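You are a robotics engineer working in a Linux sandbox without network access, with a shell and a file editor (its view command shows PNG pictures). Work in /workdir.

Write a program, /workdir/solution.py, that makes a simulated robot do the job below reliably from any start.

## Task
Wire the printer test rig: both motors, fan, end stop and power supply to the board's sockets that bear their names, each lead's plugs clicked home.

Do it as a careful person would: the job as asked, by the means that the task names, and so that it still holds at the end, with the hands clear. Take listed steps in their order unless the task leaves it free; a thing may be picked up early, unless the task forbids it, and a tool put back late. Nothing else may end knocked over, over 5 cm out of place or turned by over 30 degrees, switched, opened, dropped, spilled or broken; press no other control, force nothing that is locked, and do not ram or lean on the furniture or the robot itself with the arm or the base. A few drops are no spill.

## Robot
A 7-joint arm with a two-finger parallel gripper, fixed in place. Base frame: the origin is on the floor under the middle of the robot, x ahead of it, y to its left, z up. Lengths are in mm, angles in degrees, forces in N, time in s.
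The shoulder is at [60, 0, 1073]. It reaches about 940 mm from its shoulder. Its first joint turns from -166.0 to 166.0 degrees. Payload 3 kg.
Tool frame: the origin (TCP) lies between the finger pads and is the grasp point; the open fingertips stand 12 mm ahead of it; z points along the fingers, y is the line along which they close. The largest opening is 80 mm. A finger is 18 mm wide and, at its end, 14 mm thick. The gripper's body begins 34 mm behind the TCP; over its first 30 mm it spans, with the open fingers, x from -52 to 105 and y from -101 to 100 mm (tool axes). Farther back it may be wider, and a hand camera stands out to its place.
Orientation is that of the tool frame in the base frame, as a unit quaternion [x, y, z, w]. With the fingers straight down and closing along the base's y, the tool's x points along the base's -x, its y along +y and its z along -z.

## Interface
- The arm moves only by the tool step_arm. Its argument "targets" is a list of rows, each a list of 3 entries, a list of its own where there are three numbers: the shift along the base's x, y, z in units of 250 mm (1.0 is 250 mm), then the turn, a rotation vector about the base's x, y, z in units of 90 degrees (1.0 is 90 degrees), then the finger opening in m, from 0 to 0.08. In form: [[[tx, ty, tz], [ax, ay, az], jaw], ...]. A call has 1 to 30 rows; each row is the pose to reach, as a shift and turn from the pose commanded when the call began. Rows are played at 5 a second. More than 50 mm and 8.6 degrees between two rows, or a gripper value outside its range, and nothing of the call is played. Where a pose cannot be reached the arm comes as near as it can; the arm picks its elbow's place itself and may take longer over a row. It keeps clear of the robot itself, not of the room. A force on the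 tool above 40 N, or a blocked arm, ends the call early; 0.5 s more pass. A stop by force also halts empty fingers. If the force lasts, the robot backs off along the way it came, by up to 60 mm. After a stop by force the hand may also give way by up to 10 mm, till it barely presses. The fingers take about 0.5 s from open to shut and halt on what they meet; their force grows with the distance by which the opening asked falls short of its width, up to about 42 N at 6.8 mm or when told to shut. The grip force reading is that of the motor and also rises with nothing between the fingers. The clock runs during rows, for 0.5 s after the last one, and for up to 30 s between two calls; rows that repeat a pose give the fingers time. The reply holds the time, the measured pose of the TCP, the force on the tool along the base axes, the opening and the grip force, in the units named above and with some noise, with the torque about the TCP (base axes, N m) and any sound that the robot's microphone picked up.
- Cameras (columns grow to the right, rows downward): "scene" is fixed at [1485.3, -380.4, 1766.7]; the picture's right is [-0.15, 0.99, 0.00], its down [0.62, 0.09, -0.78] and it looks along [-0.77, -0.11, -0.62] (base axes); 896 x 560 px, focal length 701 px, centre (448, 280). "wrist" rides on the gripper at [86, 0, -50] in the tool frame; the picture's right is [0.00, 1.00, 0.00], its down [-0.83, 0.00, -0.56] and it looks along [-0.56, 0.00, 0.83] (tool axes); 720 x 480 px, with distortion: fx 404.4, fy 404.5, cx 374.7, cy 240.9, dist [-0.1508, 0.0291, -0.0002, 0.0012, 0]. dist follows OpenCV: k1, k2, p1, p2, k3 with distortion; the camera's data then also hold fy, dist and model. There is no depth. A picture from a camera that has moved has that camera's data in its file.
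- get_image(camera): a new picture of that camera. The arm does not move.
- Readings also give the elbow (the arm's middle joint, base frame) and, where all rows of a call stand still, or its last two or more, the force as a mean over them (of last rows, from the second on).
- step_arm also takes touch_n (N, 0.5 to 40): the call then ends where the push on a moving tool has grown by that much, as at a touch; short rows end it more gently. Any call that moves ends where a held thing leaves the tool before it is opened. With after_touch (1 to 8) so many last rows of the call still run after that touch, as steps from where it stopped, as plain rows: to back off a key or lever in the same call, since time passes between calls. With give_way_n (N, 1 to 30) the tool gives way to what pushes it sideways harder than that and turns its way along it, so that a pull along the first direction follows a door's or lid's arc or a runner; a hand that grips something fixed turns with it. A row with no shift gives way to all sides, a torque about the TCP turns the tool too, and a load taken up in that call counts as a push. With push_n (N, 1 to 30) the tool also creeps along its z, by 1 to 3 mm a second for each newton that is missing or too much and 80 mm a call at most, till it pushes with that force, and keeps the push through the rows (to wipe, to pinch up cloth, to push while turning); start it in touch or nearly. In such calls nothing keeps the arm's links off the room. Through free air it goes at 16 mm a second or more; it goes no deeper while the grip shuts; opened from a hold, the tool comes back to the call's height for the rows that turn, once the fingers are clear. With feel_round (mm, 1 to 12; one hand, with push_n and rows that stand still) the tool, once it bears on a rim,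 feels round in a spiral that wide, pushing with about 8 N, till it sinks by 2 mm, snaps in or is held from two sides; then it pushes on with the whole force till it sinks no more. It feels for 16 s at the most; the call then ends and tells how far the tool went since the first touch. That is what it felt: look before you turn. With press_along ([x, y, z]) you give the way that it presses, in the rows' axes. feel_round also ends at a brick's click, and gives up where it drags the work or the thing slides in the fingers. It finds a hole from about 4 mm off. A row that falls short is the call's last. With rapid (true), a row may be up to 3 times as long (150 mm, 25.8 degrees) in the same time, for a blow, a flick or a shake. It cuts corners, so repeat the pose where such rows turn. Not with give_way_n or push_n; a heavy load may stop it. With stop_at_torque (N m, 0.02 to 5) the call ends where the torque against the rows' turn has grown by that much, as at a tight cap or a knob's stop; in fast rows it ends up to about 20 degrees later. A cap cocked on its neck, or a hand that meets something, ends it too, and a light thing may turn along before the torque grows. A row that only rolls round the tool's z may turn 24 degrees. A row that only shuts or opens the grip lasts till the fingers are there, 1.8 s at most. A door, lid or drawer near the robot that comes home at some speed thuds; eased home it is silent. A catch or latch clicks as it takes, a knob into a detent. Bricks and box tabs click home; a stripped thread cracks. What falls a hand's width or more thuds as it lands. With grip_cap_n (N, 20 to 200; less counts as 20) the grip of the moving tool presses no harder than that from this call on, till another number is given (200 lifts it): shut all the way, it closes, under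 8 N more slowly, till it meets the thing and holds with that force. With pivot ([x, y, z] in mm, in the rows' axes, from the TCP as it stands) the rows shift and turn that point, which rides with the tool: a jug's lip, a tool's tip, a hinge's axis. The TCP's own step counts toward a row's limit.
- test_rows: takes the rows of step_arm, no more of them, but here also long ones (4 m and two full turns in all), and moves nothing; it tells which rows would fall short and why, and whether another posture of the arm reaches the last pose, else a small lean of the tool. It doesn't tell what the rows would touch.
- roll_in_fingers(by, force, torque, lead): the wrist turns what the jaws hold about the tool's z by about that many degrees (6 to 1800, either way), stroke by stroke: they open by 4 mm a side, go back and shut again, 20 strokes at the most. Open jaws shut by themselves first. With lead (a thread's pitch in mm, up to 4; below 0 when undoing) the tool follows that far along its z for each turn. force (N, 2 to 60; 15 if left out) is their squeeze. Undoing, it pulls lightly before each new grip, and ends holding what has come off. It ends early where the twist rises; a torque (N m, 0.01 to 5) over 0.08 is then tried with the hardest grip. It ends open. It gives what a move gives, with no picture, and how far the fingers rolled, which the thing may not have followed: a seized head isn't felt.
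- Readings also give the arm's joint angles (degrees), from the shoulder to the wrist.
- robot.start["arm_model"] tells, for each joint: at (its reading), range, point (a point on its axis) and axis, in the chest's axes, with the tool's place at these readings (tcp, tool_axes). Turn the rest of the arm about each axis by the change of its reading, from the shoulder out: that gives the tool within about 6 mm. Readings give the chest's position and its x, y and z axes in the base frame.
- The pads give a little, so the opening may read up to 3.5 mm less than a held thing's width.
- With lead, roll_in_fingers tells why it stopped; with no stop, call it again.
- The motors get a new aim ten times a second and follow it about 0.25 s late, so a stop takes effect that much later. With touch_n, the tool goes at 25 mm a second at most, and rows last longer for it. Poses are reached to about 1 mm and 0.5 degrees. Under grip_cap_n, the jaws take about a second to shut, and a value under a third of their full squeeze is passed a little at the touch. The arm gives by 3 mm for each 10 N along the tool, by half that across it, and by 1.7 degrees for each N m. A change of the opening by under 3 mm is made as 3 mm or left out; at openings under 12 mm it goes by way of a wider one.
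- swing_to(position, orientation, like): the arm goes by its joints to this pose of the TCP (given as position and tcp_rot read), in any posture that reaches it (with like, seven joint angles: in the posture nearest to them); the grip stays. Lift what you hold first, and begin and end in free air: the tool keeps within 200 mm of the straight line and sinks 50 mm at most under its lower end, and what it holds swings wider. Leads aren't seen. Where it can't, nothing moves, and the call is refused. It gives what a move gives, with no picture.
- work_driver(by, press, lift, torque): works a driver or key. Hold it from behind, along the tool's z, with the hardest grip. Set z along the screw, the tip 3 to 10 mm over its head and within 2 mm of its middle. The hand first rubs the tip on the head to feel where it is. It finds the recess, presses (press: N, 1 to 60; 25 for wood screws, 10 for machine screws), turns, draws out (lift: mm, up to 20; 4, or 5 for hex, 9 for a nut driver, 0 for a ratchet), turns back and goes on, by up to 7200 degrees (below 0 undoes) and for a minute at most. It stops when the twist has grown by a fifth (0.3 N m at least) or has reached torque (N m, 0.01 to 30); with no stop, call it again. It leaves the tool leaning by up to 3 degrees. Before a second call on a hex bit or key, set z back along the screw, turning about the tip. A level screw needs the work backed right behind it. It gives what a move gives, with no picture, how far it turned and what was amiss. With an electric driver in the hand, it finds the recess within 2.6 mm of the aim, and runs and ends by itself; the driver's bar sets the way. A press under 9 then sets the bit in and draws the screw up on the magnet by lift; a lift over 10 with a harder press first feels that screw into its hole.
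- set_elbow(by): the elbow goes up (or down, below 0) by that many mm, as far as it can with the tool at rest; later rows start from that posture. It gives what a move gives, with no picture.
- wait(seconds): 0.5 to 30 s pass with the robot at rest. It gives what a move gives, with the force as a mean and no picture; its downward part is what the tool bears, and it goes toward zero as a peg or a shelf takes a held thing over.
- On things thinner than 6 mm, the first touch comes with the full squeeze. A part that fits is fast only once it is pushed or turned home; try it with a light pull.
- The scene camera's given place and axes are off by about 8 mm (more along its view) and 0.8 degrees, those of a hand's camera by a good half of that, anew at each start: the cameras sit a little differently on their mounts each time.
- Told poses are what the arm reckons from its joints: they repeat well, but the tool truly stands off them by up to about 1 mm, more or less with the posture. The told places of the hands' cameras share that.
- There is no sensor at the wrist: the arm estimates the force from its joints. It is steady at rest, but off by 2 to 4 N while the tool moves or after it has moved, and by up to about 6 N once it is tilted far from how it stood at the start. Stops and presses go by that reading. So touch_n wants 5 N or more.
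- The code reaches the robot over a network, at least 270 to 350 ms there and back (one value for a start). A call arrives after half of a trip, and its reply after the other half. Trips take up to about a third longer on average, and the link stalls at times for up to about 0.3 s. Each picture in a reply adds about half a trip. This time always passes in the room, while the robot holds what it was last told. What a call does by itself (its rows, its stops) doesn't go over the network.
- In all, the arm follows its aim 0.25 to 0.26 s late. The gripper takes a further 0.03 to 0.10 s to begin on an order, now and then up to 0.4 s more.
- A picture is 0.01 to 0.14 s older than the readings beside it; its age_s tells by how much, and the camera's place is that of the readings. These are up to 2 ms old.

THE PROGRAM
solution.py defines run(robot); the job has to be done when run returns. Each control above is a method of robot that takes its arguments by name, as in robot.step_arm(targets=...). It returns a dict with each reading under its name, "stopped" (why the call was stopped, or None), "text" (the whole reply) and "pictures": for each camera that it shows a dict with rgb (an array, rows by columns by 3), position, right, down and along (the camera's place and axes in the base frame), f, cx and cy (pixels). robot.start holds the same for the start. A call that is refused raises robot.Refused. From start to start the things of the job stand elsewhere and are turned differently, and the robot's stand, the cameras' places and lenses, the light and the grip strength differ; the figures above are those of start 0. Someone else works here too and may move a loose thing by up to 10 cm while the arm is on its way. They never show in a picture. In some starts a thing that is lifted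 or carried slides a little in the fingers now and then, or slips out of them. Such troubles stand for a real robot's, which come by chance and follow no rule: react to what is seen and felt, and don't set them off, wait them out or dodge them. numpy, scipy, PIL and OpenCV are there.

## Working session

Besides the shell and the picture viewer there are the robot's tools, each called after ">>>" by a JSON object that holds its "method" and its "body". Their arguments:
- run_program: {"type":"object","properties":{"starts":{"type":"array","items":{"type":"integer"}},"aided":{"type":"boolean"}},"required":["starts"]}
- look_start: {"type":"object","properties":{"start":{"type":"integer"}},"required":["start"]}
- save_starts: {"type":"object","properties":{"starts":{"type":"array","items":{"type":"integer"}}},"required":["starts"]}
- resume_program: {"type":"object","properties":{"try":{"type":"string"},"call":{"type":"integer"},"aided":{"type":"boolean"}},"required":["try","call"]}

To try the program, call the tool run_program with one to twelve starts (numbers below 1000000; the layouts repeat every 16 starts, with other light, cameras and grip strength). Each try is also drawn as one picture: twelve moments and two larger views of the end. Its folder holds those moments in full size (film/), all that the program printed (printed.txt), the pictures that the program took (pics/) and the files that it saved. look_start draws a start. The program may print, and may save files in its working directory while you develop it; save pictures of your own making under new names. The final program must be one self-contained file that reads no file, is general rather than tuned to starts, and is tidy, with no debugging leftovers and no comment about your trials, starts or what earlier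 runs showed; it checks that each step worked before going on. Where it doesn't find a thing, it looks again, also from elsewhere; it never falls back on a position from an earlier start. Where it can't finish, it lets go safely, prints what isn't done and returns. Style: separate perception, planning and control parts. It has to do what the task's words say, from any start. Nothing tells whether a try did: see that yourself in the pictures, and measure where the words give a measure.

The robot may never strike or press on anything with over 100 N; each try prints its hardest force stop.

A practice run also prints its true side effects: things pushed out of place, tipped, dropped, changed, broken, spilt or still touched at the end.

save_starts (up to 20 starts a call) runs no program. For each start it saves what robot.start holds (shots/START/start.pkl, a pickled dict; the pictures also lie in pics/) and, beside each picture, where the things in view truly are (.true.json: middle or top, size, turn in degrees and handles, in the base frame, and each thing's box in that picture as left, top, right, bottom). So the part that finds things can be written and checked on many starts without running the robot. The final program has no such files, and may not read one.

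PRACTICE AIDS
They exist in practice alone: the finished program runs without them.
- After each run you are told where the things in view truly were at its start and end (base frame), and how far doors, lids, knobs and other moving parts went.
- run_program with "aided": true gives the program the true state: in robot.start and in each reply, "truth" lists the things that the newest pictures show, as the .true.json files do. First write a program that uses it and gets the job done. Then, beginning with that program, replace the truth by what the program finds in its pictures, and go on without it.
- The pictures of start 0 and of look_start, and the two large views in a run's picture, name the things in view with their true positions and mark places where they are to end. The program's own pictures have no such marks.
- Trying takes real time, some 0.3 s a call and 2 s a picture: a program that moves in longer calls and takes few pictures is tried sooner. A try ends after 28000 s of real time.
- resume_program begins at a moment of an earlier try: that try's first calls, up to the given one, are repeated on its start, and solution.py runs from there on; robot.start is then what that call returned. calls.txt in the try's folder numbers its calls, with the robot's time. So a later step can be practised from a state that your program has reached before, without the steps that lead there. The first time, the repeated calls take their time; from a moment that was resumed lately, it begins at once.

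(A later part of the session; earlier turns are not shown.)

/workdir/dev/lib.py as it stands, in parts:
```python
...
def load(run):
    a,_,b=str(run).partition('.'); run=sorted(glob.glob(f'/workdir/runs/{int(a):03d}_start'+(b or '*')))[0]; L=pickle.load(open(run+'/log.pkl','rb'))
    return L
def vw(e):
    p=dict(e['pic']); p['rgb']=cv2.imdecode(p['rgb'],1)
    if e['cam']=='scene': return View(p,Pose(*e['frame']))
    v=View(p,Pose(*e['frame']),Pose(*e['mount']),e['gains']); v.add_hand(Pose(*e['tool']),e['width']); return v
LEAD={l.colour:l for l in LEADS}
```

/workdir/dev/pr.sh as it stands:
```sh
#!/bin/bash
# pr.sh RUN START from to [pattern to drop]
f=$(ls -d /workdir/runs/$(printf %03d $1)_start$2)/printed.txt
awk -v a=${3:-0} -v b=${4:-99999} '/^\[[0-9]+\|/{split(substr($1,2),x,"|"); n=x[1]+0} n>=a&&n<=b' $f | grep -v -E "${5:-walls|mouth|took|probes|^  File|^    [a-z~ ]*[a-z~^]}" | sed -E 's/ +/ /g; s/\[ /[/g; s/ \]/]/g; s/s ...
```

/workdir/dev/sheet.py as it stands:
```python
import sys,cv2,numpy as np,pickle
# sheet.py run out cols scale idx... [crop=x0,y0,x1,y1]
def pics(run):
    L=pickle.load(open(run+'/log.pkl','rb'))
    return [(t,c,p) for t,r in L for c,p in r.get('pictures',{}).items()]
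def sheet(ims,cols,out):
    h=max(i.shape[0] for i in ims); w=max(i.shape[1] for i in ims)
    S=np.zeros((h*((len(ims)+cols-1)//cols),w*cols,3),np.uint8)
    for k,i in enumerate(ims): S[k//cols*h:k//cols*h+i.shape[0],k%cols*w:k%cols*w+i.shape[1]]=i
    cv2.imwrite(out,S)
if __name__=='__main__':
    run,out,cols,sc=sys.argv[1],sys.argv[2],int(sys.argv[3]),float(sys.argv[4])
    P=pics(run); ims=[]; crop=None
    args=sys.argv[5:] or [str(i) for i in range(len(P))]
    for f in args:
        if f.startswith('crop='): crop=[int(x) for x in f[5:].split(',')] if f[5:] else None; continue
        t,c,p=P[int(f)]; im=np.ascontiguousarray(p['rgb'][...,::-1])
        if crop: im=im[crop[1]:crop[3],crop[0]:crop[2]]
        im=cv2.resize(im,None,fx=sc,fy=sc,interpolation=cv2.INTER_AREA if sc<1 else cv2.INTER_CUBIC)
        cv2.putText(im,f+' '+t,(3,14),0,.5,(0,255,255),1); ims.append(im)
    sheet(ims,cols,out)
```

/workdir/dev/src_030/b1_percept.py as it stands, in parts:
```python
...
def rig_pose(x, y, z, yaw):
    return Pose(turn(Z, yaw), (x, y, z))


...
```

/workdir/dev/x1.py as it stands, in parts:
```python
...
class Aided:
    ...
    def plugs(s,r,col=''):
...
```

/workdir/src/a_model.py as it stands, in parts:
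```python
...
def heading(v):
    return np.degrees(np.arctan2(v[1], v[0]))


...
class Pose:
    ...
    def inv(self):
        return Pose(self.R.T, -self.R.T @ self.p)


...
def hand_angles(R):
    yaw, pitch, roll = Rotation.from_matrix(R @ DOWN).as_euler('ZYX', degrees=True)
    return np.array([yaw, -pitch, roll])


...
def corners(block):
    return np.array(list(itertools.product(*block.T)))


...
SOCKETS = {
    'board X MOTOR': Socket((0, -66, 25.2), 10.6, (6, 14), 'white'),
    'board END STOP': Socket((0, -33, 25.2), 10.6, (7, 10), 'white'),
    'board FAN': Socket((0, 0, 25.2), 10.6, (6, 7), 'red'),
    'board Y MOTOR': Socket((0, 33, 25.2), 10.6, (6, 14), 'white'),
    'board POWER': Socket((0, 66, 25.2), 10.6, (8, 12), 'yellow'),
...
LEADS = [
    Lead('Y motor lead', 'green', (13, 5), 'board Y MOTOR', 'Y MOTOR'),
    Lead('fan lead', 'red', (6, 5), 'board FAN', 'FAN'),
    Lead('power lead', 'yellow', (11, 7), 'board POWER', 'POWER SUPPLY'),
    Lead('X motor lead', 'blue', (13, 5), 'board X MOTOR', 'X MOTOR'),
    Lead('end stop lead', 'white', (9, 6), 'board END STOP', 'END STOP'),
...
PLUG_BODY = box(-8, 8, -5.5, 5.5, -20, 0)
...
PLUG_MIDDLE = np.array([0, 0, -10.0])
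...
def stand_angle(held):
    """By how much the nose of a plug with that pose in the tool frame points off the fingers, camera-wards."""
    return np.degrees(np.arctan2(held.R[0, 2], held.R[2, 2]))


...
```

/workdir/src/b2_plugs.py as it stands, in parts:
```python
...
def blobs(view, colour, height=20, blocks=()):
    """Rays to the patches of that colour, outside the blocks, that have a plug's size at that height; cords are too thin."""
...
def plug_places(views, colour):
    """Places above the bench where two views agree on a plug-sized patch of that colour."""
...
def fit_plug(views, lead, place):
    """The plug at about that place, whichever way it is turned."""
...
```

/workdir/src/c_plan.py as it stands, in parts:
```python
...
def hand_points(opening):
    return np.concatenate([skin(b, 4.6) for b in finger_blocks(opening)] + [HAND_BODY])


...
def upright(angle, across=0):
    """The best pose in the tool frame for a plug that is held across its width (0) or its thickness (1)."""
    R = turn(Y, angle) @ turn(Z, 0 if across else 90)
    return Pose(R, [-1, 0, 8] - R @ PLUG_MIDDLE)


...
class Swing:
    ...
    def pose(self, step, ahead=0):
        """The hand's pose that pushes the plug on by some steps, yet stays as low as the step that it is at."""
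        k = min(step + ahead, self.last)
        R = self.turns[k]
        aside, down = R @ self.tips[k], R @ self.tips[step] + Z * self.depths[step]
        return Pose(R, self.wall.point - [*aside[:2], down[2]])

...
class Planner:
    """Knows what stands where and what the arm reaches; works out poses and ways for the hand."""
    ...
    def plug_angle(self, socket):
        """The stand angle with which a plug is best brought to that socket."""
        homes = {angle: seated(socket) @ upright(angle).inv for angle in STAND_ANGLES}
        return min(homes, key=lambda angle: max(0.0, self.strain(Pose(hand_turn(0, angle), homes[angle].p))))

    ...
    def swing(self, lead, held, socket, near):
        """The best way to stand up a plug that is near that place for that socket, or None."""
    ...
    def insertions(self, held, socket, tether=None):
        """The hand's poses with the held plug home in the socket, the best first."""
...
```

```bash
cd /workdir && cp -r src dev/src_033 && for s in 0 1; do echo "=== $s"; dev/pr.sh 33 $s 0 9999 | head -90; done
```

```text
=== 0
[0|0] find_rig green 
 rig [500.5 -365. 879.7] -45.06 mount [-0.2 1. 3.6] [-0.14, -0.46, 0.13] [1.0, 1.0099999904632568, 0.9900000095367432]
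[10|16] pick green board Y MOTOR
 #7 plug [-40.2 317.7 6.] dir 146 dip 0 roll 3 sc 0.95 err [-1.1 0.9 0.4] 0
 #7 plug [-14.3 358.1 5.7] dir 146 dip -2 roll 2 sc 0.94 err [-0.6 0.3 0.] 2
 grasp [-34. -0. 0.] [-37.7 316. 13.] open 29 w 16.0 cost 1.6 others 226
 grasp [-33.6 -0. 0.] [-11.8 356.5 13.] open 29 w 16.0 cost 2.0 others 362
 #9 held [2.4 7.2] 91 sc 0.61 w 15 exp [3.3 7.3] 90 true [0.3 7.3] [90, 90]
[23|36] stand_up green board Y MOTOR
 wall ([56.0, 164.0, 41.0], 42, np.float64(7.0), 19)
 swing 2/4/9 2/7/13 2/10/19 2/13/22 4/13/23 7/12/22 11/10/18 12/13/22 12/17/30
 #10 held [-2.1 9.4] 52 sc 0.81@52 0.80@52 w 15 exp [-1. 8.2] 43 true [-1.9 8.4] [52, 4]
[36|58] stand_up green board Y MOTOR
 wall ([56.0, 164.0, 41.0], 37, np.float64(5.0), 10)
 swing 0/6/13 1/8/14 6/5/9 9/4/9 10/4/7
 #11 held [-6. 10.2] 23 sc 0.78@23 0.79@23 w 15 exp [-5.8 9.3] 15 true [-5.6 10.1] [21, 21]
 #12 hanging [15.3 -0.3 0.]
[48|86] insert green board Y MOTOR
 #13 held [-6.1 10.5] 22 sc 0.68 w 15 exp [-6. 10.2] 23 true [-7.7 10.7] [23, 21]
 push 5.7/7 5.4/11 5.2/13 5.0/14 3.3/13 0.2/8 True grip 28.5
[63|113] pick green Y MOTOR
 #16 plug [91. 119.8 47.8] dir 97 dip 3 roll 8 sc 0.92 err [-1.9 0.4 0.1] 4
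 grasp [-83.4 -0. 0.] [91.4 116.9 54.3] open 31 w 16.0 cost 10.0 others 2571
 #18 held [2.6 6.] 84 sc 0.70 w 15 exp [2.8 6.4] 85 true [1.1 5.7] [85, 95]
[76|135] stand_up green Y MOTOR
 wall ([83.0, -28.0, 60.0], 42, np.float64(5.6), 17)
 swing 1/5/7 2/7/11 2/10/17 2/13/20 4/14/21 8/12/18 11/11/18 12/13/21 12/17/27
 #19 held [-2.1 8.6] 49 sc 0.67@49 0.68@49 w 15 exp [-0.5 6.8] 38 true [-1.2 7.3] [50, 6]
[91|162] stand_up green Y MOTOR
 wall ([83.0, -28.0, 60.0], 35, np.float64(4.7), 8)
 swing 0/6/12 2/7/13 5/6/12 8/6/10
 #20 held [-6.1 9.7] 26 sc 0.58@26 0.61@25 w 15 exp [-4.9 8.6] 19 true [-5.2 8.2] [27, 23]
[99|175] insert green Y MOTOR
 #21 held [-5.9 9.6] 26 sc 0.62 w 15 exp [-6.1 9.7] 26 true [-6.5 8.8] [30, 22]
 push 5.8/5 5.0/9 4.8/11 3.4/12 3.3/12 -0.6/11 True grip 28.4
[115|210] pick red board FAN
 #24 none; truth [array([74.2, 183.1, 7.5]), array([53.1, 185.8, 5.6])]
 #27 none; truth [array([74.2, 183.1, 7.5]), array([53.1, 185.8, 5.6])]
 #30 none; truth [array([74.2, 183.1, 7.5]), array([53.1, 185.8, 5.6])]
 #33 none; truth [array([74.2, 183.1, 7.5]), array([53.1, 185.8, 5.6])]
 #36 none; truth [array([74.2, 183.1, 7.5]), array([53.1, 185.8, 5.6])]
 #39 none; truth [array([74.2, 183.1, 7.5]), array([53.1, 185.8, 5.6])]
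 #42 none; truth [array([74.2, 183.1, 7.5]), array([53.1, 185.8, 5.6])]
fan lead: no loose plug was found
[161|279] pick red board FAN
 #45 none; truth [array([74.2, 183.1, 7.5]), array([53.1, 185.8, 5.6])]
 #48 none; truth [array([74.2, 183.1, 7.5]), array([53.1, 185.8, 5.6])]
 #51 none; truth [array([74.2, 183.1, 7.5]), array([53.1, 185.8, 5.6])]
 #54 none; truth [array([74.2, 183.1, 7.5]), array([53.1, 185.8, 5.6])]
 #57 none; truth [array([74.2, 183.1, 7.5]), array([53.1, 185.8, 5.6])]
 #60 none; truth [array([74.2, 183.1, 7.5]), array([53.1, 185.8, 5.6])]
 #63 none; truth [array([74.2, 183.1, 7.5]), array([53.1, 185.8, 5.6])]
fan lead: no loose plug was found
[207|351] pick red board FAN
 #66 none; truth [array([74.2, 183.1, 7.5]), array([53.1, 185.8, 5.6])]
 #69 none; truth [array([74.2, 183.1, 7.5]), array([53.1, 185.8, 5.6])]
 #72 none; truth [array([74.2, 183.1, 7.5]), array([53.1, 185.8, 5.6])]
 #75 none; truth [array([74.2, 183.1, 7.5]), array([53.1, 185.8, 5.6])]
 #78 none; truth [array([74.2, 183.1, 7.5]), array([53.1, 185.8, 5.6])]
 #81 none; truth [array([74.2, 183.1, 7.5]), array([53.1, 185.8, 5.6])]
 #84 none; truth [array([74.2, 183.1, 7.5]), array([53.1, 185.8, 5.6])]
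fan lead: no loose plug was found
[253|420] pick red board FAN
 #87 none; truth [array([74.2, 183.1, 7.5]), array([53.1, 185.8, 5.6])]
 #90 none; truth [array([74.2, 183.1, 7.5]), array([53.1, 185.8, 5.6])]
 #93 none; truth [array([74.2, 183.1, 7.5]), array([53.1, 185.8, 5.6])]
 #96 none; truth [array([74.2, 183.1, 7.5]), array([53.1, 185.8, 5.6])]
 #99 none; truth [array([74.2, 183.1, 7.5]), array([53.1, 185.8, 5.6])]
 #102 none; truth [array([74.2, 183.1, 7.5]), array([53.1, 185.8, 5.6])]
 #105 none; truth [array([74.2, 183.1, 7.5]), array([53.1, 185.8, 5.6])]
fan lead: no loose plug was found
[299|488] pick red board FAN
 #108 none; truth [array([74.2, 183.1, 7.5]), array([53.1, 185.8, 5.6])]
 #111 none; truth [array([74.2, 183.1, 7.5]), array([53.1, 185.8, 5.6])]
 #114 none; truth [array([74.2, 183.1, 7.5]), array([53.1, 185.8, 5.6])]
 #117 none; truth [array([74.2, 183.1, 7.5]), array([53.1, 185.8, 5.6])]
 #120 none; truth [array([74.2, 183.1, 7.5]), array([53.1, 185.8, 5.6])]
 #123 none; truth [array([74.2, 183.1, 7.5]), array([53.1, 185.8, 5.6])]
 #126 none; truth [array([74.2, 183.1, 7.5]), array([53.1, 185.8, 5.6])]
fan lead: no loose plug was found
[345|557] pick red board FAN
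 #129 none; truth [array([74.2, 183.1, 7.5]), array([53.1, 185.8, 5.6])]
 #132 none; truth [array([74.2, 183.1, 7.5]), array([53.1, 185.8, 5.6])]
 #135 none; truth [array([74.2, 183.1, 7.5]), array([53.1, 185.8, 5.6])]
 #138 none; truth [array([74.2, 183.1, 7.5]), array([53.1, 185.8, 5.6])]
 #141 none; truth [array([74.2, 183.1, 7.5]), array([53.1, 185.8, 5.6])]
 #144 none; truth [array([74.2, 183.1, 7.5]), array([53.1, 185.8, 5.6])]
 #147 none; truth [array([74.2, 183.1, 7.5]), array([53.1, 185.8, 5.6])]
fan lead: no loose plug was found
[391|629] pick red board FAN
=== 1
[0|0] find_rig green 
 rig [713.2 -4.8 878.9] 0.17 mount [3.6 1.5 6.9] [0.06, 0.41, -0.31] [0.9800000190734863, 1.0199999809265137, 1.0]
[12|18] pick green board Y MOTOR
 #8 plug [105.5 336.4 5.8] dir 161 dip 1 roll 2 sc 0.92 err [0.3 1. -0.6] 1
 #8 plug [90.5 290.8 6.2] dir 162 dip 1 roll 0 sc 0.91 err [-0.6 0.4 -0.2] 1
 grasp [-8.7 16. 0.] [105.7 335.8 15.3] open 31 w 16.0 cost 6.5 others 161
 grasp [-17.8 8. 0.] [92.3 290.2 14.1] open 28 w 16.0 cost 5.8 others 166
 #10 held [3.2 7.8] 97 sc 0.30 w 16 exp [3.2 7.8] 97 true [4. 4.2] [95, 101]
[25|38] stand_up green board Y MOTOR
 wall ([56.0, 164.0, 41.0], 42, np.float64(7.0), 20)
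 swing 0/7/12 0/11/19 1/13/22 4/13/21 7/12/21 10/11/18 12/12/21 13/14/25 20/4/8
 #11 held [-5.4 10.1] 7 sc 0.68@7 0.45@78 w 15 exp [-3.4 9.4] 19 true [-6.7 10.3] [52, 8]
 #12 hanging [12.9 -5.4 0.]
[41|74] insert green board Y MOTOR
 #13 held [-5. 9.9] 13 sc 0.70 w 15 exp [-5.4 10.1] 7 true [-5.1 9.7] [10, 4]
 push 6.9/7 5.5/10 5.1/11 4.7/13 1.2/8 True grip 25.7
[55|98] pick green Y MOTOR
 #16 plug [63.4 117. 47.8] dir 92 dip -7 roll 9 sc 0.93 err [0.3 -0.1 -1.5] 1
 grasp [-88.1 -10. 0.] [63.5 112.7 55.4] open 31 w 16.0 cost 10.3 others 3543
 #18 held [3. 7.4] 87 sc 0.71 w 15 exp [3.3 8.7] 88 true [2.9 6.8] [86, 74]
[68|118] stand_up green Y MOTOR
 wall ([83.0, -28.0, 60.0], 42, np.float64(5.5), 16)
 swing 1/5/7 1/8/12 1/10/17 2/13/20 5/12/21 9/11/16 14/7/11 16/6/9
 #19 held [-3.6 9.5] 28 sc 0.67@28 0.30@87 w 16 exp [-2.2 8.8] 23 true [-4.8 9.5] [30, 28]
[82|143] insert green Y MOTOR
 #20 held [-3.8 9.7] 28 sc 0.72 w 16 exp [-3.6 9.5] 28 true [-4.7 8.3] [28, 28]
 push 6.5/6 5.9/9 4.9/11 1.7/6 1.6/9 -1.3/8 True grip 26.6
[98|177] pick red board FAN
 #23 plug [23. 239.7 5.9] dir 176 dip 0 roll 1 sc 0.94 err [1. -0. -0.5] 0
 #23 plug [30.8 287.5 5.9] dir 171 dip 0 roll 5 sc 0.93 err [0.6 -0.1 -0.4] 0
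 grasp [-23.8 -0. 0.] [26. 239.5 13.] open 35 w 16.0 cost 4.3 others 21
 grasp [-9.1 -0. 0.] [33.7 287.1 13.] open 30 w 16.0 cost 1.7 others 54
 #25 held [4.1 7.9] 97 sc 0.60 w 15 exp [3.3 7.7] 89 true [3.8 6.9] [96, 84]
[111|197] stand_up red board FAN
 wall ([56.0, 164.0, 41.0], 48, np.float64(7.0), 20)
 swing 2/4/9 2/7/14 3/9/16 5/10/18 7/10/19 9/11/18 13/9/16 19/4/7 20/1/4
 #26 held [-4.6 11.6] 15 sc 0.74@15 0.30@97 w 15 exp [-2.8 10.] 19 true [-6.1 11.6] [35, 15]
 #27 hanging [6.9 -23.7 0.]
[127|232] insert red board FAN
 #28 held [-4.8 11.7] 17 sc 0.72 w 15 exp [-4.6 11.6] 15 true [-5.1 11.3] [17, 13]
 push 6.8/6 6.2/9 4.9/10 4.2/12 0.8/10 True grip 25.9
[141|255] pick red FAN
 #31 plug [43.9 66. 20.7] dir 96 dip 8 roll 40 sc 0.92 err [-0.1 -0.2 0.3] 157
 grasp None
fan lead: no plug can be gripped where it lies
[149|272] unplug red board FAN
 [151] [-8.8 -0.4 57.3] F [-1.7 0.2 -0.5] w 24.0 0.1 STOP7 the force on the tool cha
fan lead: something is in the way of the fingers
[155|282] check red 
[161|288] unplug red board FAN
 [163] [-8.9 -0. 57.1] F [-1.8 0.4 1.3] w 23.5 0.1 STOP7 the force on the tool cha
fan lead: something is in the way of the fingers
[167|298] check red 
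[173|304] unplug red board FAN
 [175] [-9.2 0.7 57.1] F [-2.8 -0.4 0.] w 24.0 0.1 STOP7 the force on the tool cha
fan lead: something is in the way of the fingers
[179|314] check red 
[185|319] unplug red board FAN
 [189] [-4.8 -0.9 66.7] F [0.1 1. -2.1] w 15.2 30.0 pop
 #41 held [-0.6 5.7] 18 sc 0.60 w 15 exp [-2.4 7.9] 21 true [-1.6 5.1] [24, 18]
 #42 hanging [0. 0. 0.]
[193|342] insert red FAN
 #43 held [-0.7 5.7] 19 sc 0.67 w 15 exp [-0.6 5.7] 18 true [-1.5 5.5] [18, 18]
 push 6.8/8 5.8/9 5.0/11 4.8/14 1.3/9 True grip 30.5
[207|365] pick red board FAN
 #46 plug [56.2 -241.6 8.5] dir -125 dip 1 roll 31 sc 0.93 err [-0.1 1.3 -0.8] 2
 grasp [55.2 -0. 8.] [58.9 -239.8 17.3] open 36 w 16.0 cost 13.4 others 505
 #48 held [2. 10.1] 89 sc 0.30 w 17 exp [2. 10.1] 89 true [2.5 8.8] [91, 89]
[220|384] stand_up red board FAN
 wall ([-1.0, -118.0, 24.0], 42, np.float64(7.0), 18)
 swing 0/6/12 0/8/16 2/9/18 4/9/17 8/7/17 9/10/19 9/13/25 9/17/30
 #49 held [-1.7 14.1] 63 sc 0.83@63 0.84@63 w 15 exp [-1.2 10.9] 54 true [-2.2 13.6] [63, 3]
[233|404] stand_up red board FAN
 wall ([0.0, -56.0, 25.0], 40, np.float64(6.9), 11)
 swing 2/5/10 6/2/7 9/2/6 11/2/6
 #50 held [-8.3 14.6] 19 sc 0.30@19 0.30@63 0.30@10 0.30@50 0.30@90 w 15 exp [-8.3 14.6] 19 true [-10.3 16.3] [42, 8]
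[242|421] insert red board FAN
 #51 held [-8.3 14.6] 19 sc 0.30@19 0.30@10 0.30@50 0.30@90 w 15 exp [-8.3 14.6] 19 true [-9.9 15.1] [30, 8]
 push 8.4/12 8.4/14 8.3/16 8.6/16 7.7/14 8.6/18 7.1/15 7.1/18 8.0/19 5.9/17 7.3/20 2.7/10 False grip 28.7
 #52 held [-10.1 12.2] -1 sc 0.63 w 15 exp [-8.3 14.6] 19 true [-11.9 11.8] [62, 0]
[262|468] insert red board FAN
 #53 held [-9.6 12.] 7 sc 0.59 w 15 exp [-10.1 12.2] -1 true [-10.1 12.2] [2, -4]
 [266] [-11.6 -0.3 48.5] F [-0.6 -0.2 -1.6] w 0.5 0.1 STOP8 the held thing left the t
fan lead: STOP8 the held thing left the t
[270|484] pick red board FAN
 #56 none; truth [array([61.5, -104.4, 35.9]), array([25.1, -10.3, 29.7])]
 #59 plug [24.9 -10.3 29.2] dir -147 dip 43 roll 44 sc 0.94 err [-0.1 -0. -0.5] 27
 grasp [3.2 -0. -8.] [26.7 -8. 38.9] open 30 w 16.0 cost 7.0 others 628
 [286] [26.1 -8.9 39.6] F [-0.8 -1.4 0.7] w 29.0 0.0 STOP4 the force on the tool cha
 [287] [27.1 -7.8 45.5] F [-1.2 -0.9 6.] w 0.0 2.3 STOP1 the held thing left the t
```

```bash
cd /workdir && for s in 2 4; do echo "=== $s"; dev/pr.sh 33 $s 0 9999 'walls|mouth|took|probes|swing|push|^  File|^    [a-z~ ]*[a-z~^]}' | head -75; done; cat dev/t16.py
```

```text
=== 2
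[0|0] find_rig green 
 rig [611.8 -5.1 879.2] -0.03 mount [4.6 0.3 -3.8] [-0.28, 0.2, 0.12] [0.9800000190734863, 1.0099999904632568, 1.0199999809265137]
[10|15] pick green board Y MOTOR
 #7 plug [13.6 299.6 5.9] dir 156 dip 0 roll 2 sc 0.94 err [-0.9 -0.3 -0.3] 1
 #7 plug [32.6 343.6 5.5] dir 156 dip 0 roll 1 sc 0.93 err [-0.8 -0.3 -0.6] 1
 grasp [-23.5 -0. 0.] [16.3 298.4 13.] open 29 w 16.0 cost 1.5 others 113
 grasp [-23.6 -0. 0.] [35.4 342.4 13.] open 28 w 16.0 cost 1.6 others 222
 #9 held [4.5 6.4] 93 sc 0.63 w 15 exp [3.3 7.3] 89 true [2. 5.5] [92, 88]
[23|33] stand_up green board Y MOTOR
 wall ([56.0, 164.0, 41.0], 42, np.float64(7.0), 21)
 #10 held [-5.8 11.6] -1 sc 0.59@-1 0.53@87 w 15 exp [-2.2 8.6] 11 true [-7. 10.9] [54, 0]
 #11 hanging [9.3 -9.3 0.]
[39|68] insert green board Y MOTOR
 #12 held [-6.3 11.8] 1 sc 0.46@1 0.52@-1 0.43@66 0.42@66 w 15 exp [-5.8 11.6] -1 true [-7.2 11.1] [0, -2]
[53|94] pick green Y MOTOR
 #15 plug [68.9 133.4 50.] dir 89 dip -11 roll 21 sc 0.93 err [-2.3 -0.3 -1.1] 5
 grasp [-90.8 -10. 0.] [68.8 129.3 55.6] open 35 w 16.0 cost 13.1 others 3426
 #17 held [2.8 7.5] 90 sc 0.30 w 17 exp [2.8 7.5] 90 true [4.4 5.7] [87, 73]
[66|114] stand_up green Y MOTOR
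 wall ([83.0, -28.0, 60.0], 42, np.float64(5.3), 18)
 #18 held [-4.5 9.5] 19 sc 0.70@19 0.36@86 w 15 exp [-3.1 8.9] 19 true [-4.6 8.7] [30, 20]
[80|140] insert green Y MOTOR
 #19 held [-4.6 9.5] 21 sc 0.59 w 15 exp [-4.5 9.5] 19 true [-6. 9.2] [19, 19]
[95|173] pick red board FAN
 #22 none; truth [array([56.3, 217.6, 6.1]), array([78.4, 203.6, 6.1])]
 #25 none; truth [array([56.3, 217.6, 6.1]), array([78.4, 203.6, 6.1])]
 #28 plug [55.2 217.7 6.] dir -111 dip 4 roll 5 sc 0.91 err [-1.1 0.1 -0.1] 5
 #28 plug [77.1 203.5 6.3] dir -126 dip 6 roll 5 sc 0.90 err [-1.3 -0.1 0.1] 6
 grasp [69.4 -0. 0.] [56.3 220.5 13.] open 30 w 16.0 cost 9.6 others 933
 grasp [54.3 -0. 0.] [78.8 205.9 13.3] open 30 w 16.0 cost 9.7 others 1513
 [117] [78.5 205. 23.4] F [1.2 -0.3 1.7] w 29.7 0.1 STOP4 the force on the tool cha
fan lead: something is in the way of the fingers
[121|215] pick red board FAN
 #32 plug [54.6 218.6 5.7] dir -112 dip 1 roll 2 sc 0.87 err [-1.7 0. -0.4] 1
 #32 plug [77.4 204. 5.4] dir -127 dip -1 roll 2 sc 0.86 err [-1. 0.4 -0.7] 1
 grasp [68.1 -0. 0.] [55.7 221.4 13.] open 29 w 16.0 cost 9.5 others 754
 grasp [73.3 -0. 0.] [79.2 206.4 13.] open 35 w 16.0 cost 12.5 others 723
 [131] [55.5 220.7 23.6] F [-0.2 -0.7 0.9] w 28.8 0.1 STOP4 the force on the tool cha
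fan lead: something is in the way of the fingers
[135|240] pick red board FAN
 #36 plug [54.6 218.7 5.5] dir -112 dip 1 roll 4 sc 0.92 err [-1.7 0.1 -0.6] 2
 #36 plug [79.5 203.7 5.5] dir -126 dip -1 roll 4 sc 0.91 err [-1.9 0.2 -0.6] 1
 grasp [88.2 -0. 0.] [55.7 221.5 13.] open 35 w 16.0 cost 12.4 others 746
 grasp [73.9 -0. 0.] [81.3 206.1 13.] open 35 w 16.0 cost 12.6 others 720
 [145] [80.8 206.3 23.5] F [1.8 -0.9 0.1] w 35.0 0.1 STOP4 the force on the tool cha
fan lead: something is in the way of the fingers
[149|266] pick red board FAN
 #40 plug [53.6 219.2 5.7] dir -113 dip 0 roll 5 sc 0.93 err [-1.7 -0.4 -0.4] 1
 #40 plug [79.4 203.7 5.7] dir -126 dip -1 roll 4 sc 0.91 err [-2. 0.2 -0.5] 1
 grasp [97.4 -0. 0.] [54.7 222. 13.] open 38 w 16.0 cost 11.5 others 736
 grasp [33.8 -10. -0.] [82.4 207. 14.3] open 35 w 16.0 cost 13.0 others 709
fan lead: the fingers did not close squarely on the plug
[164|294] pick red board FAN
 #44 plug [54.1 219.5 5.9] dir -112 dip 1 roll 5 sc 0.93 err [-1.1 -0.1 -0.2] 2
 #44 plug [79.3 203. 5.9] dir -127 dip -1 roll 5 sc 0.91 err [-1.1 -0.6 -0.3] 1
 grasp [48. -0. 0.] [55.3 222.3 13.] open 35 w 16.0 cost 12.5 others 737
 grasp [33.4 -10. 0.] [82.4 206.2 14.3] open 35 w 16.0 cost 12.8 others 711
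 [174] [83.4 207.2 22.6] F [1. 0.9 1.7] w 35.0 0.1 STOP4 the force on the tool cha
fan lead: something is in the way of the fingers
[178|320] pick red board FAN
 #48 plug [53.6 220.1 5.7] dir -113 dip 0 roll 6 sc 0.93 err [-0.7 0.5 -0.4] 1
 #48 plug [79.4 203. 5.7] dir -126 dip -1 roll 5 sc 0.91 err [-1. -0.6 -0.4] 1
 grasp [97.4 -20. 0.] [54.2 226.4 15.5] open 32 w 16.0 cost 12.0 others 744
 grasp [53.6 -0. 0.] [81.2 205.4 13.] open 30 w 16.0 cost 13.8 others 710
 #50 held [0.2 10.] 73 sc 0.73 w 15 exp [2. 11.1] 72 true [0.2 9.] [74, 66]
[191|343] stand_up red board FAN
 wall ([56.0, 164.0, 41.0], 42, np.float64(7.0), 16)
 #51 held [-6.4 10.7] 8 sc 0.75@8 0.58@13 w 15 exp [-6.3 10.4] 11 true [-6.7 9.8] [25, 9]
 #52 hanging [10.6 -19.1 0.]
[204|372] insert red board FAN
 #53 held [-5.6 10.2] 7 sc 0.73 w 15 exp [-6.4 10.7] 8 true [-7.5 10.4] [9, 7]
[218|397] pick red FAN
 #56 plug [49.4 71. 20.7] dir 97 dip -2 roll 58 sc 0.80 err [-1.8 -0.6 0.5] 163
 grasp [-73. -0. 0.] [49.8 68. 35.] open 34 w 11.0 cost 20.0 others 207
 #58 held [2.7 15.] 89 sc 0.30 w 10 exp [2.7 15.] 89 true [5. 17.4] [90, 90]
=== 4
[0|0] find_rig green 
 rig [513.9 -3.8 879.8] 0.03 mount [-4.1 2.5 -10.7] [-0.08, 0.16, 0.35] [1.0099999904632568, 1.0, 0.9900000095367432]
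[10|14] pick green board Y MOTOR
 #7 plug [25.7 311.5 5.] dir 153 dip 0 roll 1 sc 0.93 err [0.9 0.9 -0.5] 1
 #7 plug [47.6 354.4 4.7] dir 153 dip 0 roll 0 sc 0.93 err [1.8 1.9 -0.9] 0
 grasp [-27.3 -0. 0.] [28.4 310.1 13.] open 28 w 16.0 cost 1.5 others 158
 grasp [-27.4 -0. 0.] [50.3 353.1 13.] open 28 w 16.0 cost 1.5 others 250
 #9 held [2.9 6.5] 92 sc 0.66 w 15 exp [2.5 7.7] 89 true [2.9 6.4] [92, 88]
[23|33] stand_up green board Y MOTOR
 wall ([56.0, 164.0, 41.0], 42, np.float64(7.0), 21)
 #10 held [-1.9 9.3] 47 sc 0.81@47 0.84@47 w 15 exp [-0.5 7.7] 42 true [-1.6 8.5] [47, 7]
[37|56] stand_up green board Y MOTOR
 wall ([56.0, 164.0, 41.0], 35, np.float64(6.5), 9)
 #11 held [-7.1 9.9] 18 sc 0.59@18 0.58@18 w 15 exp [-5.5 9.3] 11 true [-5.9 9.2] [18, 16]
 #12 hanging [17.2 10.3 0.]
[48|82] insert green board Y MOTOR
 #13 held [-6.9 10.2] 17 sc 0.72 w 15 exp [-7.1 9.9] 18 true [-6.2 9.5] [20, 16]
[61|104] pick green Y MOTOR
 #16 plug [85.6 125.7 47.2] dir 98 dip 3 roll 9 sc 0.92 err [0.3 1.4 -0.4] 5
 grasp [-82.1 -0. 0.] [86. 122.7 54.] open 31 w 16.0 cost 10.1 others 2363
 #18 held [3.3 5.4] 84 sc 0.76 w 15 exp [3. 6.9] 84 true [1.4 5.5] [83, 97]
[74|125] stand_up green Y MOTOR
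 wall ([83.0, -28.0, 60.0], 42, np.float64(5.6), 18)
 #19 held [-1.9 7.8] 44 sc 0.72@44 0.72@44 w 15 exp [-0.1 6.5] 34 true [-1.3 6.6] [46, 2]
[89|152] stand_up green Y MOTOR
 wall ([83.0, -28.0, 60.0], 33, np.float64(4.6), 8)
 #20 held [-5.3 8.] 20 sc 0.70@20 0.70@20 w 15 exp [-4.5 7.8] 15 true [-4.8 7.7] [24, 18]
[98|165] insert green Y MOTOR
 #21 held [-6. 8.7] 20 sc 0.75 w 15 exp [-5.3 8.] 20 true [-5.4 7.8] [22, 18]
[112|195] pick red board FAN
 #24 plug [24.2 213.4 5.2] dir 168 dip 1 roll 2 sc 0.92 err [1.5 1.7 -0.4] 1
 #24 plug [31.4 244.6 5.3] dir 177 dip 1 roll 1 sc 0.92 err [0.6 0.9 -0.3] 1
 grasp [-32.4 -0. 0.] [27.2 212.7 13.] open 29 w 16.0 cost 12.1 others 585
 grasp [16.5 -0. 0.] [34.4 244.5 13.] open 35 w 16.0 cost 9.6 others 625
 [122] [34.5 244.9 23.2] F [-0.4 0.5 1.4] w 35.0 0.0 STOP4 the force on the tool cha
fan lead: something is in the way of the fingers
[126|220] pick red board FAN
 posture [-41. -34. 51. 117. 26. 87. 3.] -> [24. -19. 1. 118. 0. 80. 25.]
 #28 plug [24.5 211.9 5.6] dir 167 dip 1 roll 0 sc 0.92 err [0.7 1.3 0.1] 1
 #28 plug [31.3 244.6 5.7] dir 176 dip 1 roll 0 sc 0.92 err [0.5 0.9 0.2] 1
 grasp [-33. -0. 0.] [27.4 211.2 13.] open 29 w 16.0 cost 10.4 others 587
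 grasp [-4.1 -10. -0.] [36.3 244.3 17.2] open 22 w 16.0 cost 9.0 others 603
 #30 held [3.7 12.1] 82 sc 0.74 w 15 exp [3.4 12.3] 79 true [4.6 11.9] [82, 78]
[141|248] stand_up red board FAN
 wall ([56.0, 164.0, 41.0], 42, np.float64(7.0), 18)
 #31 held [-7.3 16.4] 2 sc 0.78@2 0.30@82 w 15 exp [-5.8 14.2] 11 true [-6.8 15.4] [31, 3]
 #32 hanging [-1.7 -27.5 0.]
[155|280] insert red board FAN
 #33 held [-6.3 15.8] 10 sc 0.60 w 15 exp [-7.3 16.4] 2 true [-6.5 16.4] [7, -3]
[169|304] pick red FAN
 #36 plug [46.7 39.4 20.8] dir 103 dip 16 roll 45 sc 0.90 err [0.5 0.2 0.1] 141
 grasp None
fan lead: no plug can be gripped where it lies
[177|322] unplug red board FAN
 [181] [-2.9 -0.3 67.8] F [0.2 0.5 -0.7] w 15.4 30.7 pop
 #37 held [1.1 8.1] 8 sc 0.72 w 15 exp [-0.4 9.1] 13 true [0.9 8.4] [17, 9]
fan lead: the plug can not go in as it is held
[183|333] put_down red 
 #38 hanging [7.7 -10.8 0.]
[192|353] pick red FAN
 #41 plug [25.2 243.3 11.2] dir -124 dip 34 roll 88 sc 0.93 err [1.6 1.7 -1.6] 67
 #41 plug [109.6 267.3 6.8] dir 39 dip -3 roll 89 sc 0.82 err [1.8 0.7 -1.8] 28
 grasp [55.9 -0. 0.] [26.6 245.3 19.2] open 24 w 11.0 cost 5.5 others 76
 grasp [-151.3 -10. 0.] [106.1 264.8 14.4] open 26 w 11.0 cost 6.5 others 108
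fan lead: the fingers did not close squarely on the plug
[207|375] pick red FAN
 #45 plug [105.7 277.1 5.1] dir 55 dip -3 roll 2 sc 0.90 err [0.1 -0. -0.4] 176
 #45 plug [39.3 257.4 5.6] dir -147 dip 3 roll 4 sc 0.80 err [1.4 1.9 0.1] 176
 grasp [-135.4 -0. 0.] [104. 274.6 13.] open 31 w 16.0 cost 4.1 others 108
 grasp [32.7 -0. 0.] [41.8 259. 13.] open 29 w 16.0 cost 3.3 others 307
 #47 held [4.1 7.2] 93 sc 0.61 w 15 exp [2.8 7.4] 87 true [5.1 7.7] [89, 91]
[220|394] stand_up red FAN
 wall ([56.0, 164.0, 41.0], 42, np.float64(7.0), 21)
 #48 held [-4.1 12.4] 21 sc 0.74@21 0.47@86 w 15 exp [-3. 9.3] 11 true [-3.2 12.3] [15, 19]
 #49 hanging [-33.8 11.7 0.]
from lib import *
O={0:(494,-361,-44),1:(712,6,0),4:(514,-4,0),5:(518,-110,0),3:(669,-106,0),14:(710,93,0)}
for s,(x,y,a) in O.items():
    P=Planner(rig_pose(x,y,880,a).inv([60,0,1073])); print('start',s); t=time.time()
    for l in LEADS:
        out=[[f for f,_ in P.layings(l)]]
        for k,sock in enumerate((l.board,l.device)):
            near=np.array(PARKING[l.board][0] if k else (30,300 if l.colour in('red','green') else -300,0),float)
            for b,ac in ((90,0),(104,0),(90,1)):
                h=upright(b,ac)+[4,0,-1.5+5*ac]
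                w=P.swing(l,h,sock,near); out.append(w and f"{w.wall.point[0]:.0f},{w.wall.point[1]:.0f}L{hand_angles(w.turns[0])[1]:.0f}d{w.depths[0]:.0f}")
            P.plugged.add(sock)
        print(' ',l.colour,len(out[0]),out[0][-1],*out[1:])
    print(round(time.time()-t))
```

```bash
cd /workdir && cat > dev/t26.py <<'E'
from lib import *
L=load(sys.argv[1]); i=int(sys.argv[2]); col=sys.argv[3]
views=[vw(e) for e in L[i-2:i+1]]
for v in views:
    r=blobs(v,col); print([ (v.pose.p+u*(6-v.pose.p[2])/u[2]).round() for u in r])
pl=plug_places(views,col); print(pl)
for p in pl:
    s=fit_plug(views,LEAD[col],p); print(p,s.pose(PLUG_MIDDLE),round(heading(s.pose.R[:,2])),s.score)
E
cd dev && python3 t26.py 33.0 24 red; python3 t26.py 33.2 22 red; python3 t26.py 33.2 25 red; dev=1; grep -n "can not go in" -B12 ../runs/033_start6/printed.txt | cut -c1-150 | head -40
```

```text
[array([  3., -13.,   6.]), array([ 62., 185.,   6.]), array([ 233., -120.,    6.])]
[array([ 62., 185.,   6.])]
[array([ 62., 184.,   6.])]
[array([ 60.9 , 185.15,   7.18])]
[ 60.9  185.15   7.18] [ 54.3  188.87  13.7 ] -174 0.36135601810223694
[array([  3., -13.,   6.]), array([ 65., 210.,   6.]), array([ 238., -119.,    6.])]
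[array([ 65., 210.,   6.])]
[array([ 64., 210.,   6.])]
[array([ 64.54, 210.24,   6.08])]
[ 64.54 210.24   6.08] [ 58.57 214.89  12.03] 157 0.276607737471836
[array([  -4., -139.,    6.]), array([ 71., -98.,   6.])]
[array([ 71., -95.,   6.]), array([229., -87.,   6.])]
[array([236., -90.,   6.])]
[]
154-[403|717] stand_up white board END STOP
155-   wall ([-1.0, -118.0, 24.0], 42, np.float64(7.0), 19)
156-   swing 1/4/8 1/7/12 1/9/16 2/12/19 5/12/20 9/10/19 11/11/20 12/14/25 12/17/30
157-   #78 held [-2.3  9.2] 52 sc 0.46@52 0.30@91 0.49@52 0.51@52 0.45@52 w 15 exp [-0.1  7.6] 43 true [-2.   8.5] [52, 2]
158-[416|738] stand_up white board END STOP
159-   wall ([-1.0, -118.0, 24.0], 28, np.float64(6.6), 10)
160-   swing 0/6/11 1/9/17 1/13/22 1/16/30
161-   #79 held [-2.  9.] 51 sc 0.60@51 0.58@51 w 15 exp [-2.6  9.2] 48 true [-2.   8.7] [50, 0]
162-[424|751] stand_up white board END STOP
163-   wall ([-1.0, -118.0, 24.0], 28, np.float64(6.5), 10)
164-   swing 1/6/10 1/9/18 1/13/24 1/17/32
165-   #80 held [-1.9  8.9] 51 sc 0.56@51 0.55@51 w 15 exp [-2.4  9. ] 47 true [-2.9  8.1] [50, 0]
166:end stop lead: the plug can not go in as it is held
```

```bash
cd /workdir/dev && cat > t27.py <<'E'
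from lib import *
P=Planner(rig_pose(619,-105,880,0).inv([60,0,1073]))
def H(x,z,a): 
    h=upright(a); return h+(np.array([x,0,z])-h(PLUG_MIDDLE))
hand=hand_points(16)
for col,h,sock,near,pl in (('green',H(2.4,7.2,91),'board Y MOTOR',(0,300,0),['FAN']),('white',H(-2,9,51),'board END STOP',(0,-120,0),[s for s in SOCKETS if 'END' not in s])):
    P.plugged=set(pl); s=P.swing(LEAD[col],h,sock,np.array(near,float)); print(col,s.wall,P.plug_angle(sock))
    for k in range(s.last+1):
        p=s.pose(k); q=s.pose(k,3); c=p([9,0,12])-s.wall.point; c2=q([9,0,12])-s.wall.point
        print(k,round(stand_angle(s.plugs[k])),round(hand_angles(p.R)[1]),round(s.depths[k],1),'corner',c[1:],'ahead',c2[1:],'body',(p@s.plugs[k])(corners(PLUG_BODY)).round(1)[np.argmin((p@s.plugs[k])(corners(PLUG_BODY))@[0,.3,1])][1:]-s.wall.point[1:])
E
python3 t27.py; grep -h "   swing" ../runs/03[0-3]*/printed.txt | awk '{print $NF, $(NF-1), NF-1}' | sort -t/ -k3 -n | awk '{printf "%s | ", $0}' | cut -c1-3000
```

```text
green Wall(point=array([ 56., 164.,  41.]), height=30) 17
0 91 42 7.0 corner [12.78 -5.72] ahead [ 9.92 -5.72] body [10.5 -8.4]
1 87 42 7.0 corner [11.89 -4.83] ahead [ 8.85 -4.83] body [10.6 -7.7]
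2 83 42 7.0 corner [10.94 -4.01] ahead [ 7.73 -4.01] body [10.6 -7. ]
3 80 42 7.0 corner [ 9.92 -3.25] ahead [ 6.55 -3.25] body [10.6 -6.3]
4 76 42 7.0 corner [ 8.85 -2.54] ahead [ 5.36 -2.58] body [10.5 -5.6]
5 72 42 7.0 corner [ 7.73 -1.91] ahead [ 4.29 -2.16] body [10.4 -4.9]
6 68 42 7.0 corner [ 6.55 -1.34] ahead [ 3.2  -1.74] body [10.3 -4.3]
7 64 42 7.0 corner [ 5.36 -0.87] ahead [ 2.09 -1.34] body [10.1 -3.6]
8 61 40 7.0 corner [ 4.29 -0.57] ahead [ 0.97 -0.95] body [ 9.9 -3.2]
9 57 39 6.8 corner [ 3.2 -0.1] ahead [-0.17 -0.39] body [ 9.8 -2.7]
10 53 37 6.6 corner [2.09 0.39] ahead [-1.32  0.2 ] body [-0.9  1. ]
11 49 35 6.4 corner [0.97 0.88] ahead [-2.49  0.77] body [-1.2  1.1]
12 45 34 6.2 corner [-0.17  1.34] ahead [-3.68  1.33] body [-1.5  1.3]
13 42 32 5.9 corner [-1.32  1.81] ahead [-4.89  1.89] body [-1.8  1.4]
14 38 31 5.7 corner [-2.49  2.26] ahead [-6.11  2.44] body [-2.1  1.6]
15 34 29 5.5 corner [-3.68  2.7 ] ahead [-7.33  2.98] body [-2.4  1.7]
16 30 27 5.3 corner [-4.89  3.14] ahead [-8.57  3.52] body [-2.7  1.8]
17 26 26 5.1 corner [-6.11  3.57] ahead [-9.8   4.05] body [-2.9  2. ]
18 23 24 5.0 corner [-7.33  3.86] ahead [-9.8   4.25] body [-3.2  1.9]
19 19 23 5.0 corner [-8.57  4.05] ahead [-9.8   4.29] body [-3.5  1.8]
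20 15 21 5.0 corner [-9.8   4.24] ahead [-9.8   4.24] body [-3.7  1.6]
white Wall(point=array([  -0.8, -118.5,   24. ]), height=13) 17
0 51 28 6.5 corner [1.08 0.18] ahead [-2.37  0.14] body [10.5 -3.3]
1 47 27 6.3 corner [-0.04  0.81] ahead [-3.57  0.8 ] body [10.4 -2.6]
2 44 27 6.1 corner [-1.18  1.4 ] ahead [-4.81  1.44] body [10.2 -1.9]
3 40 26 5.9 corner [-2.37  1.96] ahead [-6.06  2.04] body [-0.7  1.5]
4 37 25 5.7 corner [-3.57  2.49] ahead [-7.32  2.61] body [-1.1  1.7]
5 33 25 5.5 corner [-4.81  2.97] ahead [-8.61  3.15] body [-1.5  1.8]
6 29 24 5.3 corner [-6.06  3.42] ahead [-9.9   3.64] body [-1.8  2. ]
7 26 23 5.0 corner [-7.32  3.82] ahead [-11.2    4.09] body [-2.2  2.1]
8 22 22 5.0 corner [-8.61  4.01] ahead [-11.2    4.23] body [-2.5  2. ]
9 19 22 5.0 corner [-9.9   4.12] ahead [-11.2    4.24] body [-2.9  1.9]
10 15 21 5.0 corner [-11.2    4.17] ahead [-11.2    4.17] body [-3.2  1.7]
19/-1/1 15/3/7 7 | 20/0/1 17/2/4 7 | 18/-0/2 17/1/6 7 | 21/0/2 19/4/9 9 | 16/1/3 12/3/6 6 | 16/1/3 13/6/13 7 | 19/1/3 16/4/7 8 | 19/2/3 14/9/18 8 | 20/1/3 15/7/12 8 | 20/2/3 19/2/3 9 | 10/2/4 9/2/5 4 | 18/2/4 15/2/5 7 | 19/1/4 13/8/17 8 | 20/1/4 19/4/7 9 | 20/3/4 18/5/9 9 | 4/2/4 3/2/5 2 | 13/3/5 12/4/6 6 | 20/1/5 13/11/18 8 | 21/3/5 13/12/23 9 | 11/2/6 9/2/6 4 | 14/1/6 12/8/14 7 | 14/4/6 12/5/7 6 | 15/3/6 12/7/11 7 | 16/4/6 15/4/7 7 | 17/3/6 16/4/7 7 | 19/3/6 17/4/8 8 | 21/2/6 20/2/6 9 | 21/2/6 20/2/7 9 | 8/2/6 2/8/13 3 | 9/4/6 6/5/9 4 | 10/4/7 9/4/9 5 | 10/4/7 9/5/8 5 | 16/3/7 13/3/8 6 | 17/3/7 11/11/20 8 | 18/5/7 16/5/7 8 | 19/4/7 16/5/9 8 | 19/4/7 16/5/9 8 | 19/4/7 17/4/7 8 | 20/3/7 19/4/7 9 | 21/2/7 20/3/9 9 | 4/4/7 3/3/7 2 | 8/3/7 5/4/8 3 | 9/3/7 7/5/11 4 | 10/3/8 9/3/7 5 | 10/4/8 6/5/11 4 | 11/3/8 10/4/9 5 | 11/4/8 8/3/8 4 | 14/4/8 11/9/14 7 | 14/5/8 11/5/10 6 | 19/4/8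 18/5/12 9 | 20/4/8 13/14/25 9 | 7/4/8 6/4/8 4 | 8/4/8 5/4/8 3 | 8/6/8 5/7/13 4 | 9/3/8 8/3/8 4 | 10/4/9 7/4/6 4 | 10/4/9 9/4/9 5 | 11/3/9 10/4/8 5 | 13/4/9 11/5/11 7 | 13/4/9 12/5/8 8 | 16/6/9 11/9/15 7 | 16/6/9 14/7/11 8 | 17/4/9 15/5/11 7 | 19/4/9 18/4/9 9 | 19/4/9 18/5/9 9 | 19/5/9 14/9/13 9 | 7/6/9 6/6/9 5 | 8/5/9 6/5/9 4 | 9/4/9 7/4/9 4 | 10/4/10 9/4/7 5 | 16/5/10 12/9/16 8 | 17/5/10 13/9/15 8 | 7/6/10 4/6/9 3 | 8/6/10 5/6/12 4 | 17/5/11 13/7/16 8 | 8/4/11 7/4/11 5 | 11/6/13 7/8/14 5 | 16/7/13 12/9/14 8 | 15/16/25 15/12/20 10 | 2/15/25 1/13/22 5 | 12/17/27 12/13/21 9 | 11/16/28 11/13/22 8 | 12/18/28 12/14/21 9 | 14/16/28 14/13/21 10 | 12/17/29 12/13/22 9 | 1/16/30 1/13/22 4 | 12/17/30 12/13/22 9 | 12/17/30 12/14/25 9 | 14/18/30 14/15/24 11 | 15/18/30 15/14/24 10 | 9/17/30 9/13/25 8 | 12/17/31 12/14/27 10 | 17/17/31 17/13/23 10 | 1/17/32 1/13/24 4 | 11/16/32 11/13/26 9 | 7/17/32 7/14/28 7 | 8/17/34 8/15/29 7 | 13/17/36 13/14/31 9 | 14/17/36 14/14/29 10 | 13/16/38 13/13/30 9 | 13/17/40 13/14/32 10 | 
```

```bash
cd /workdir/dev && cat > t28.py <<'E'
from lib import *
O={0:(500,-365,-45),1:(712,6,0),2:(611,-5,0),4:(514,-4,0),5:(518,-110,0),3:(669,-106,0),14:(710,93,0),12:(561,96,0)}
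def H(x,z,a): 
    h=upright(a); return h+(np.array([x,0,z])-h(PLUG_MIDDLE))
for s,(x,y,a) in O.items():
    P=Planner(rig_pose(x,y,880,a).inv([60,0,1073])); out=[]
    for l in LEADS:
        for sock in (l.board,l.device):
            ok=[b for b in range(-20,61,3) if P.insertions(H(-5,10,b),sock)]
            out.append(f"{P.plug_angle(sock)}[{min(ok)},{max(ok)}]{'' if len(ok)==(max(ok)-min(ok))//3+1 else '*'}"); P.plugged.add(sock)
    print(s,*out)
E
python3 t28.py
```

```text
0 17[-20,34] 21[-20,40] 17[-20,40] 17[-20,37]* 17[-20,34] 21[-20,46] 17[-20,34] 25[-20,40] 17[-20,34] 17[-20,40]
1 21[-20,37] 25[-20,46] 21[-20,37] 25[-20,43]* 21[-20,37] 25[-20,40] 21[-20,37] 25[-20,46] 21[-20,37] 21[-20,37]
2 13[-20,34] 21[-20,40] 13[-20,40] 17[-20,37]* 17[-20,34] 21[-20,52] 17[-20,34] 21[-20,40] 13[-20,34] 17[-20,40]
4 13[-20,31] 17[-20,37] 13[-20,40] 13[-20,31]* 13[-20,31] 17[-20,55] 13[-20,31] 17[-20,37] 13[-20,31] 13[-20,40]
5 13[-20,31] 21[-20,34] 13[-20,40] 17[4,31] 13[-20,31] 17[-20,55] 13[-20,31] 17[-20,37] 13[-20,31] 17[-20,40]
3 17[-20,37] 25[-20,43] 17[-20,40] 25[-14,37]* 17[-20,37] 21[-20,40] 21[-20,37] 25[-20,43] 21[-20,37] 25[-20,37]
14 21[-20,37] 25[-20,46] 21[-20,37] 25[-20,43]* 21[-20,37] 25[-20,40] 21[-20,37] 25[-20,46] 21[-20,37] 21[-20,37]
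12 13[-20,31] 21[-20,37] 13[-20,40] 17[-20,34]* 17[-20,31] 21[-20,55] 13[-20,31] 21[-20,37] 13[-20,31] 13[-20,40]
```

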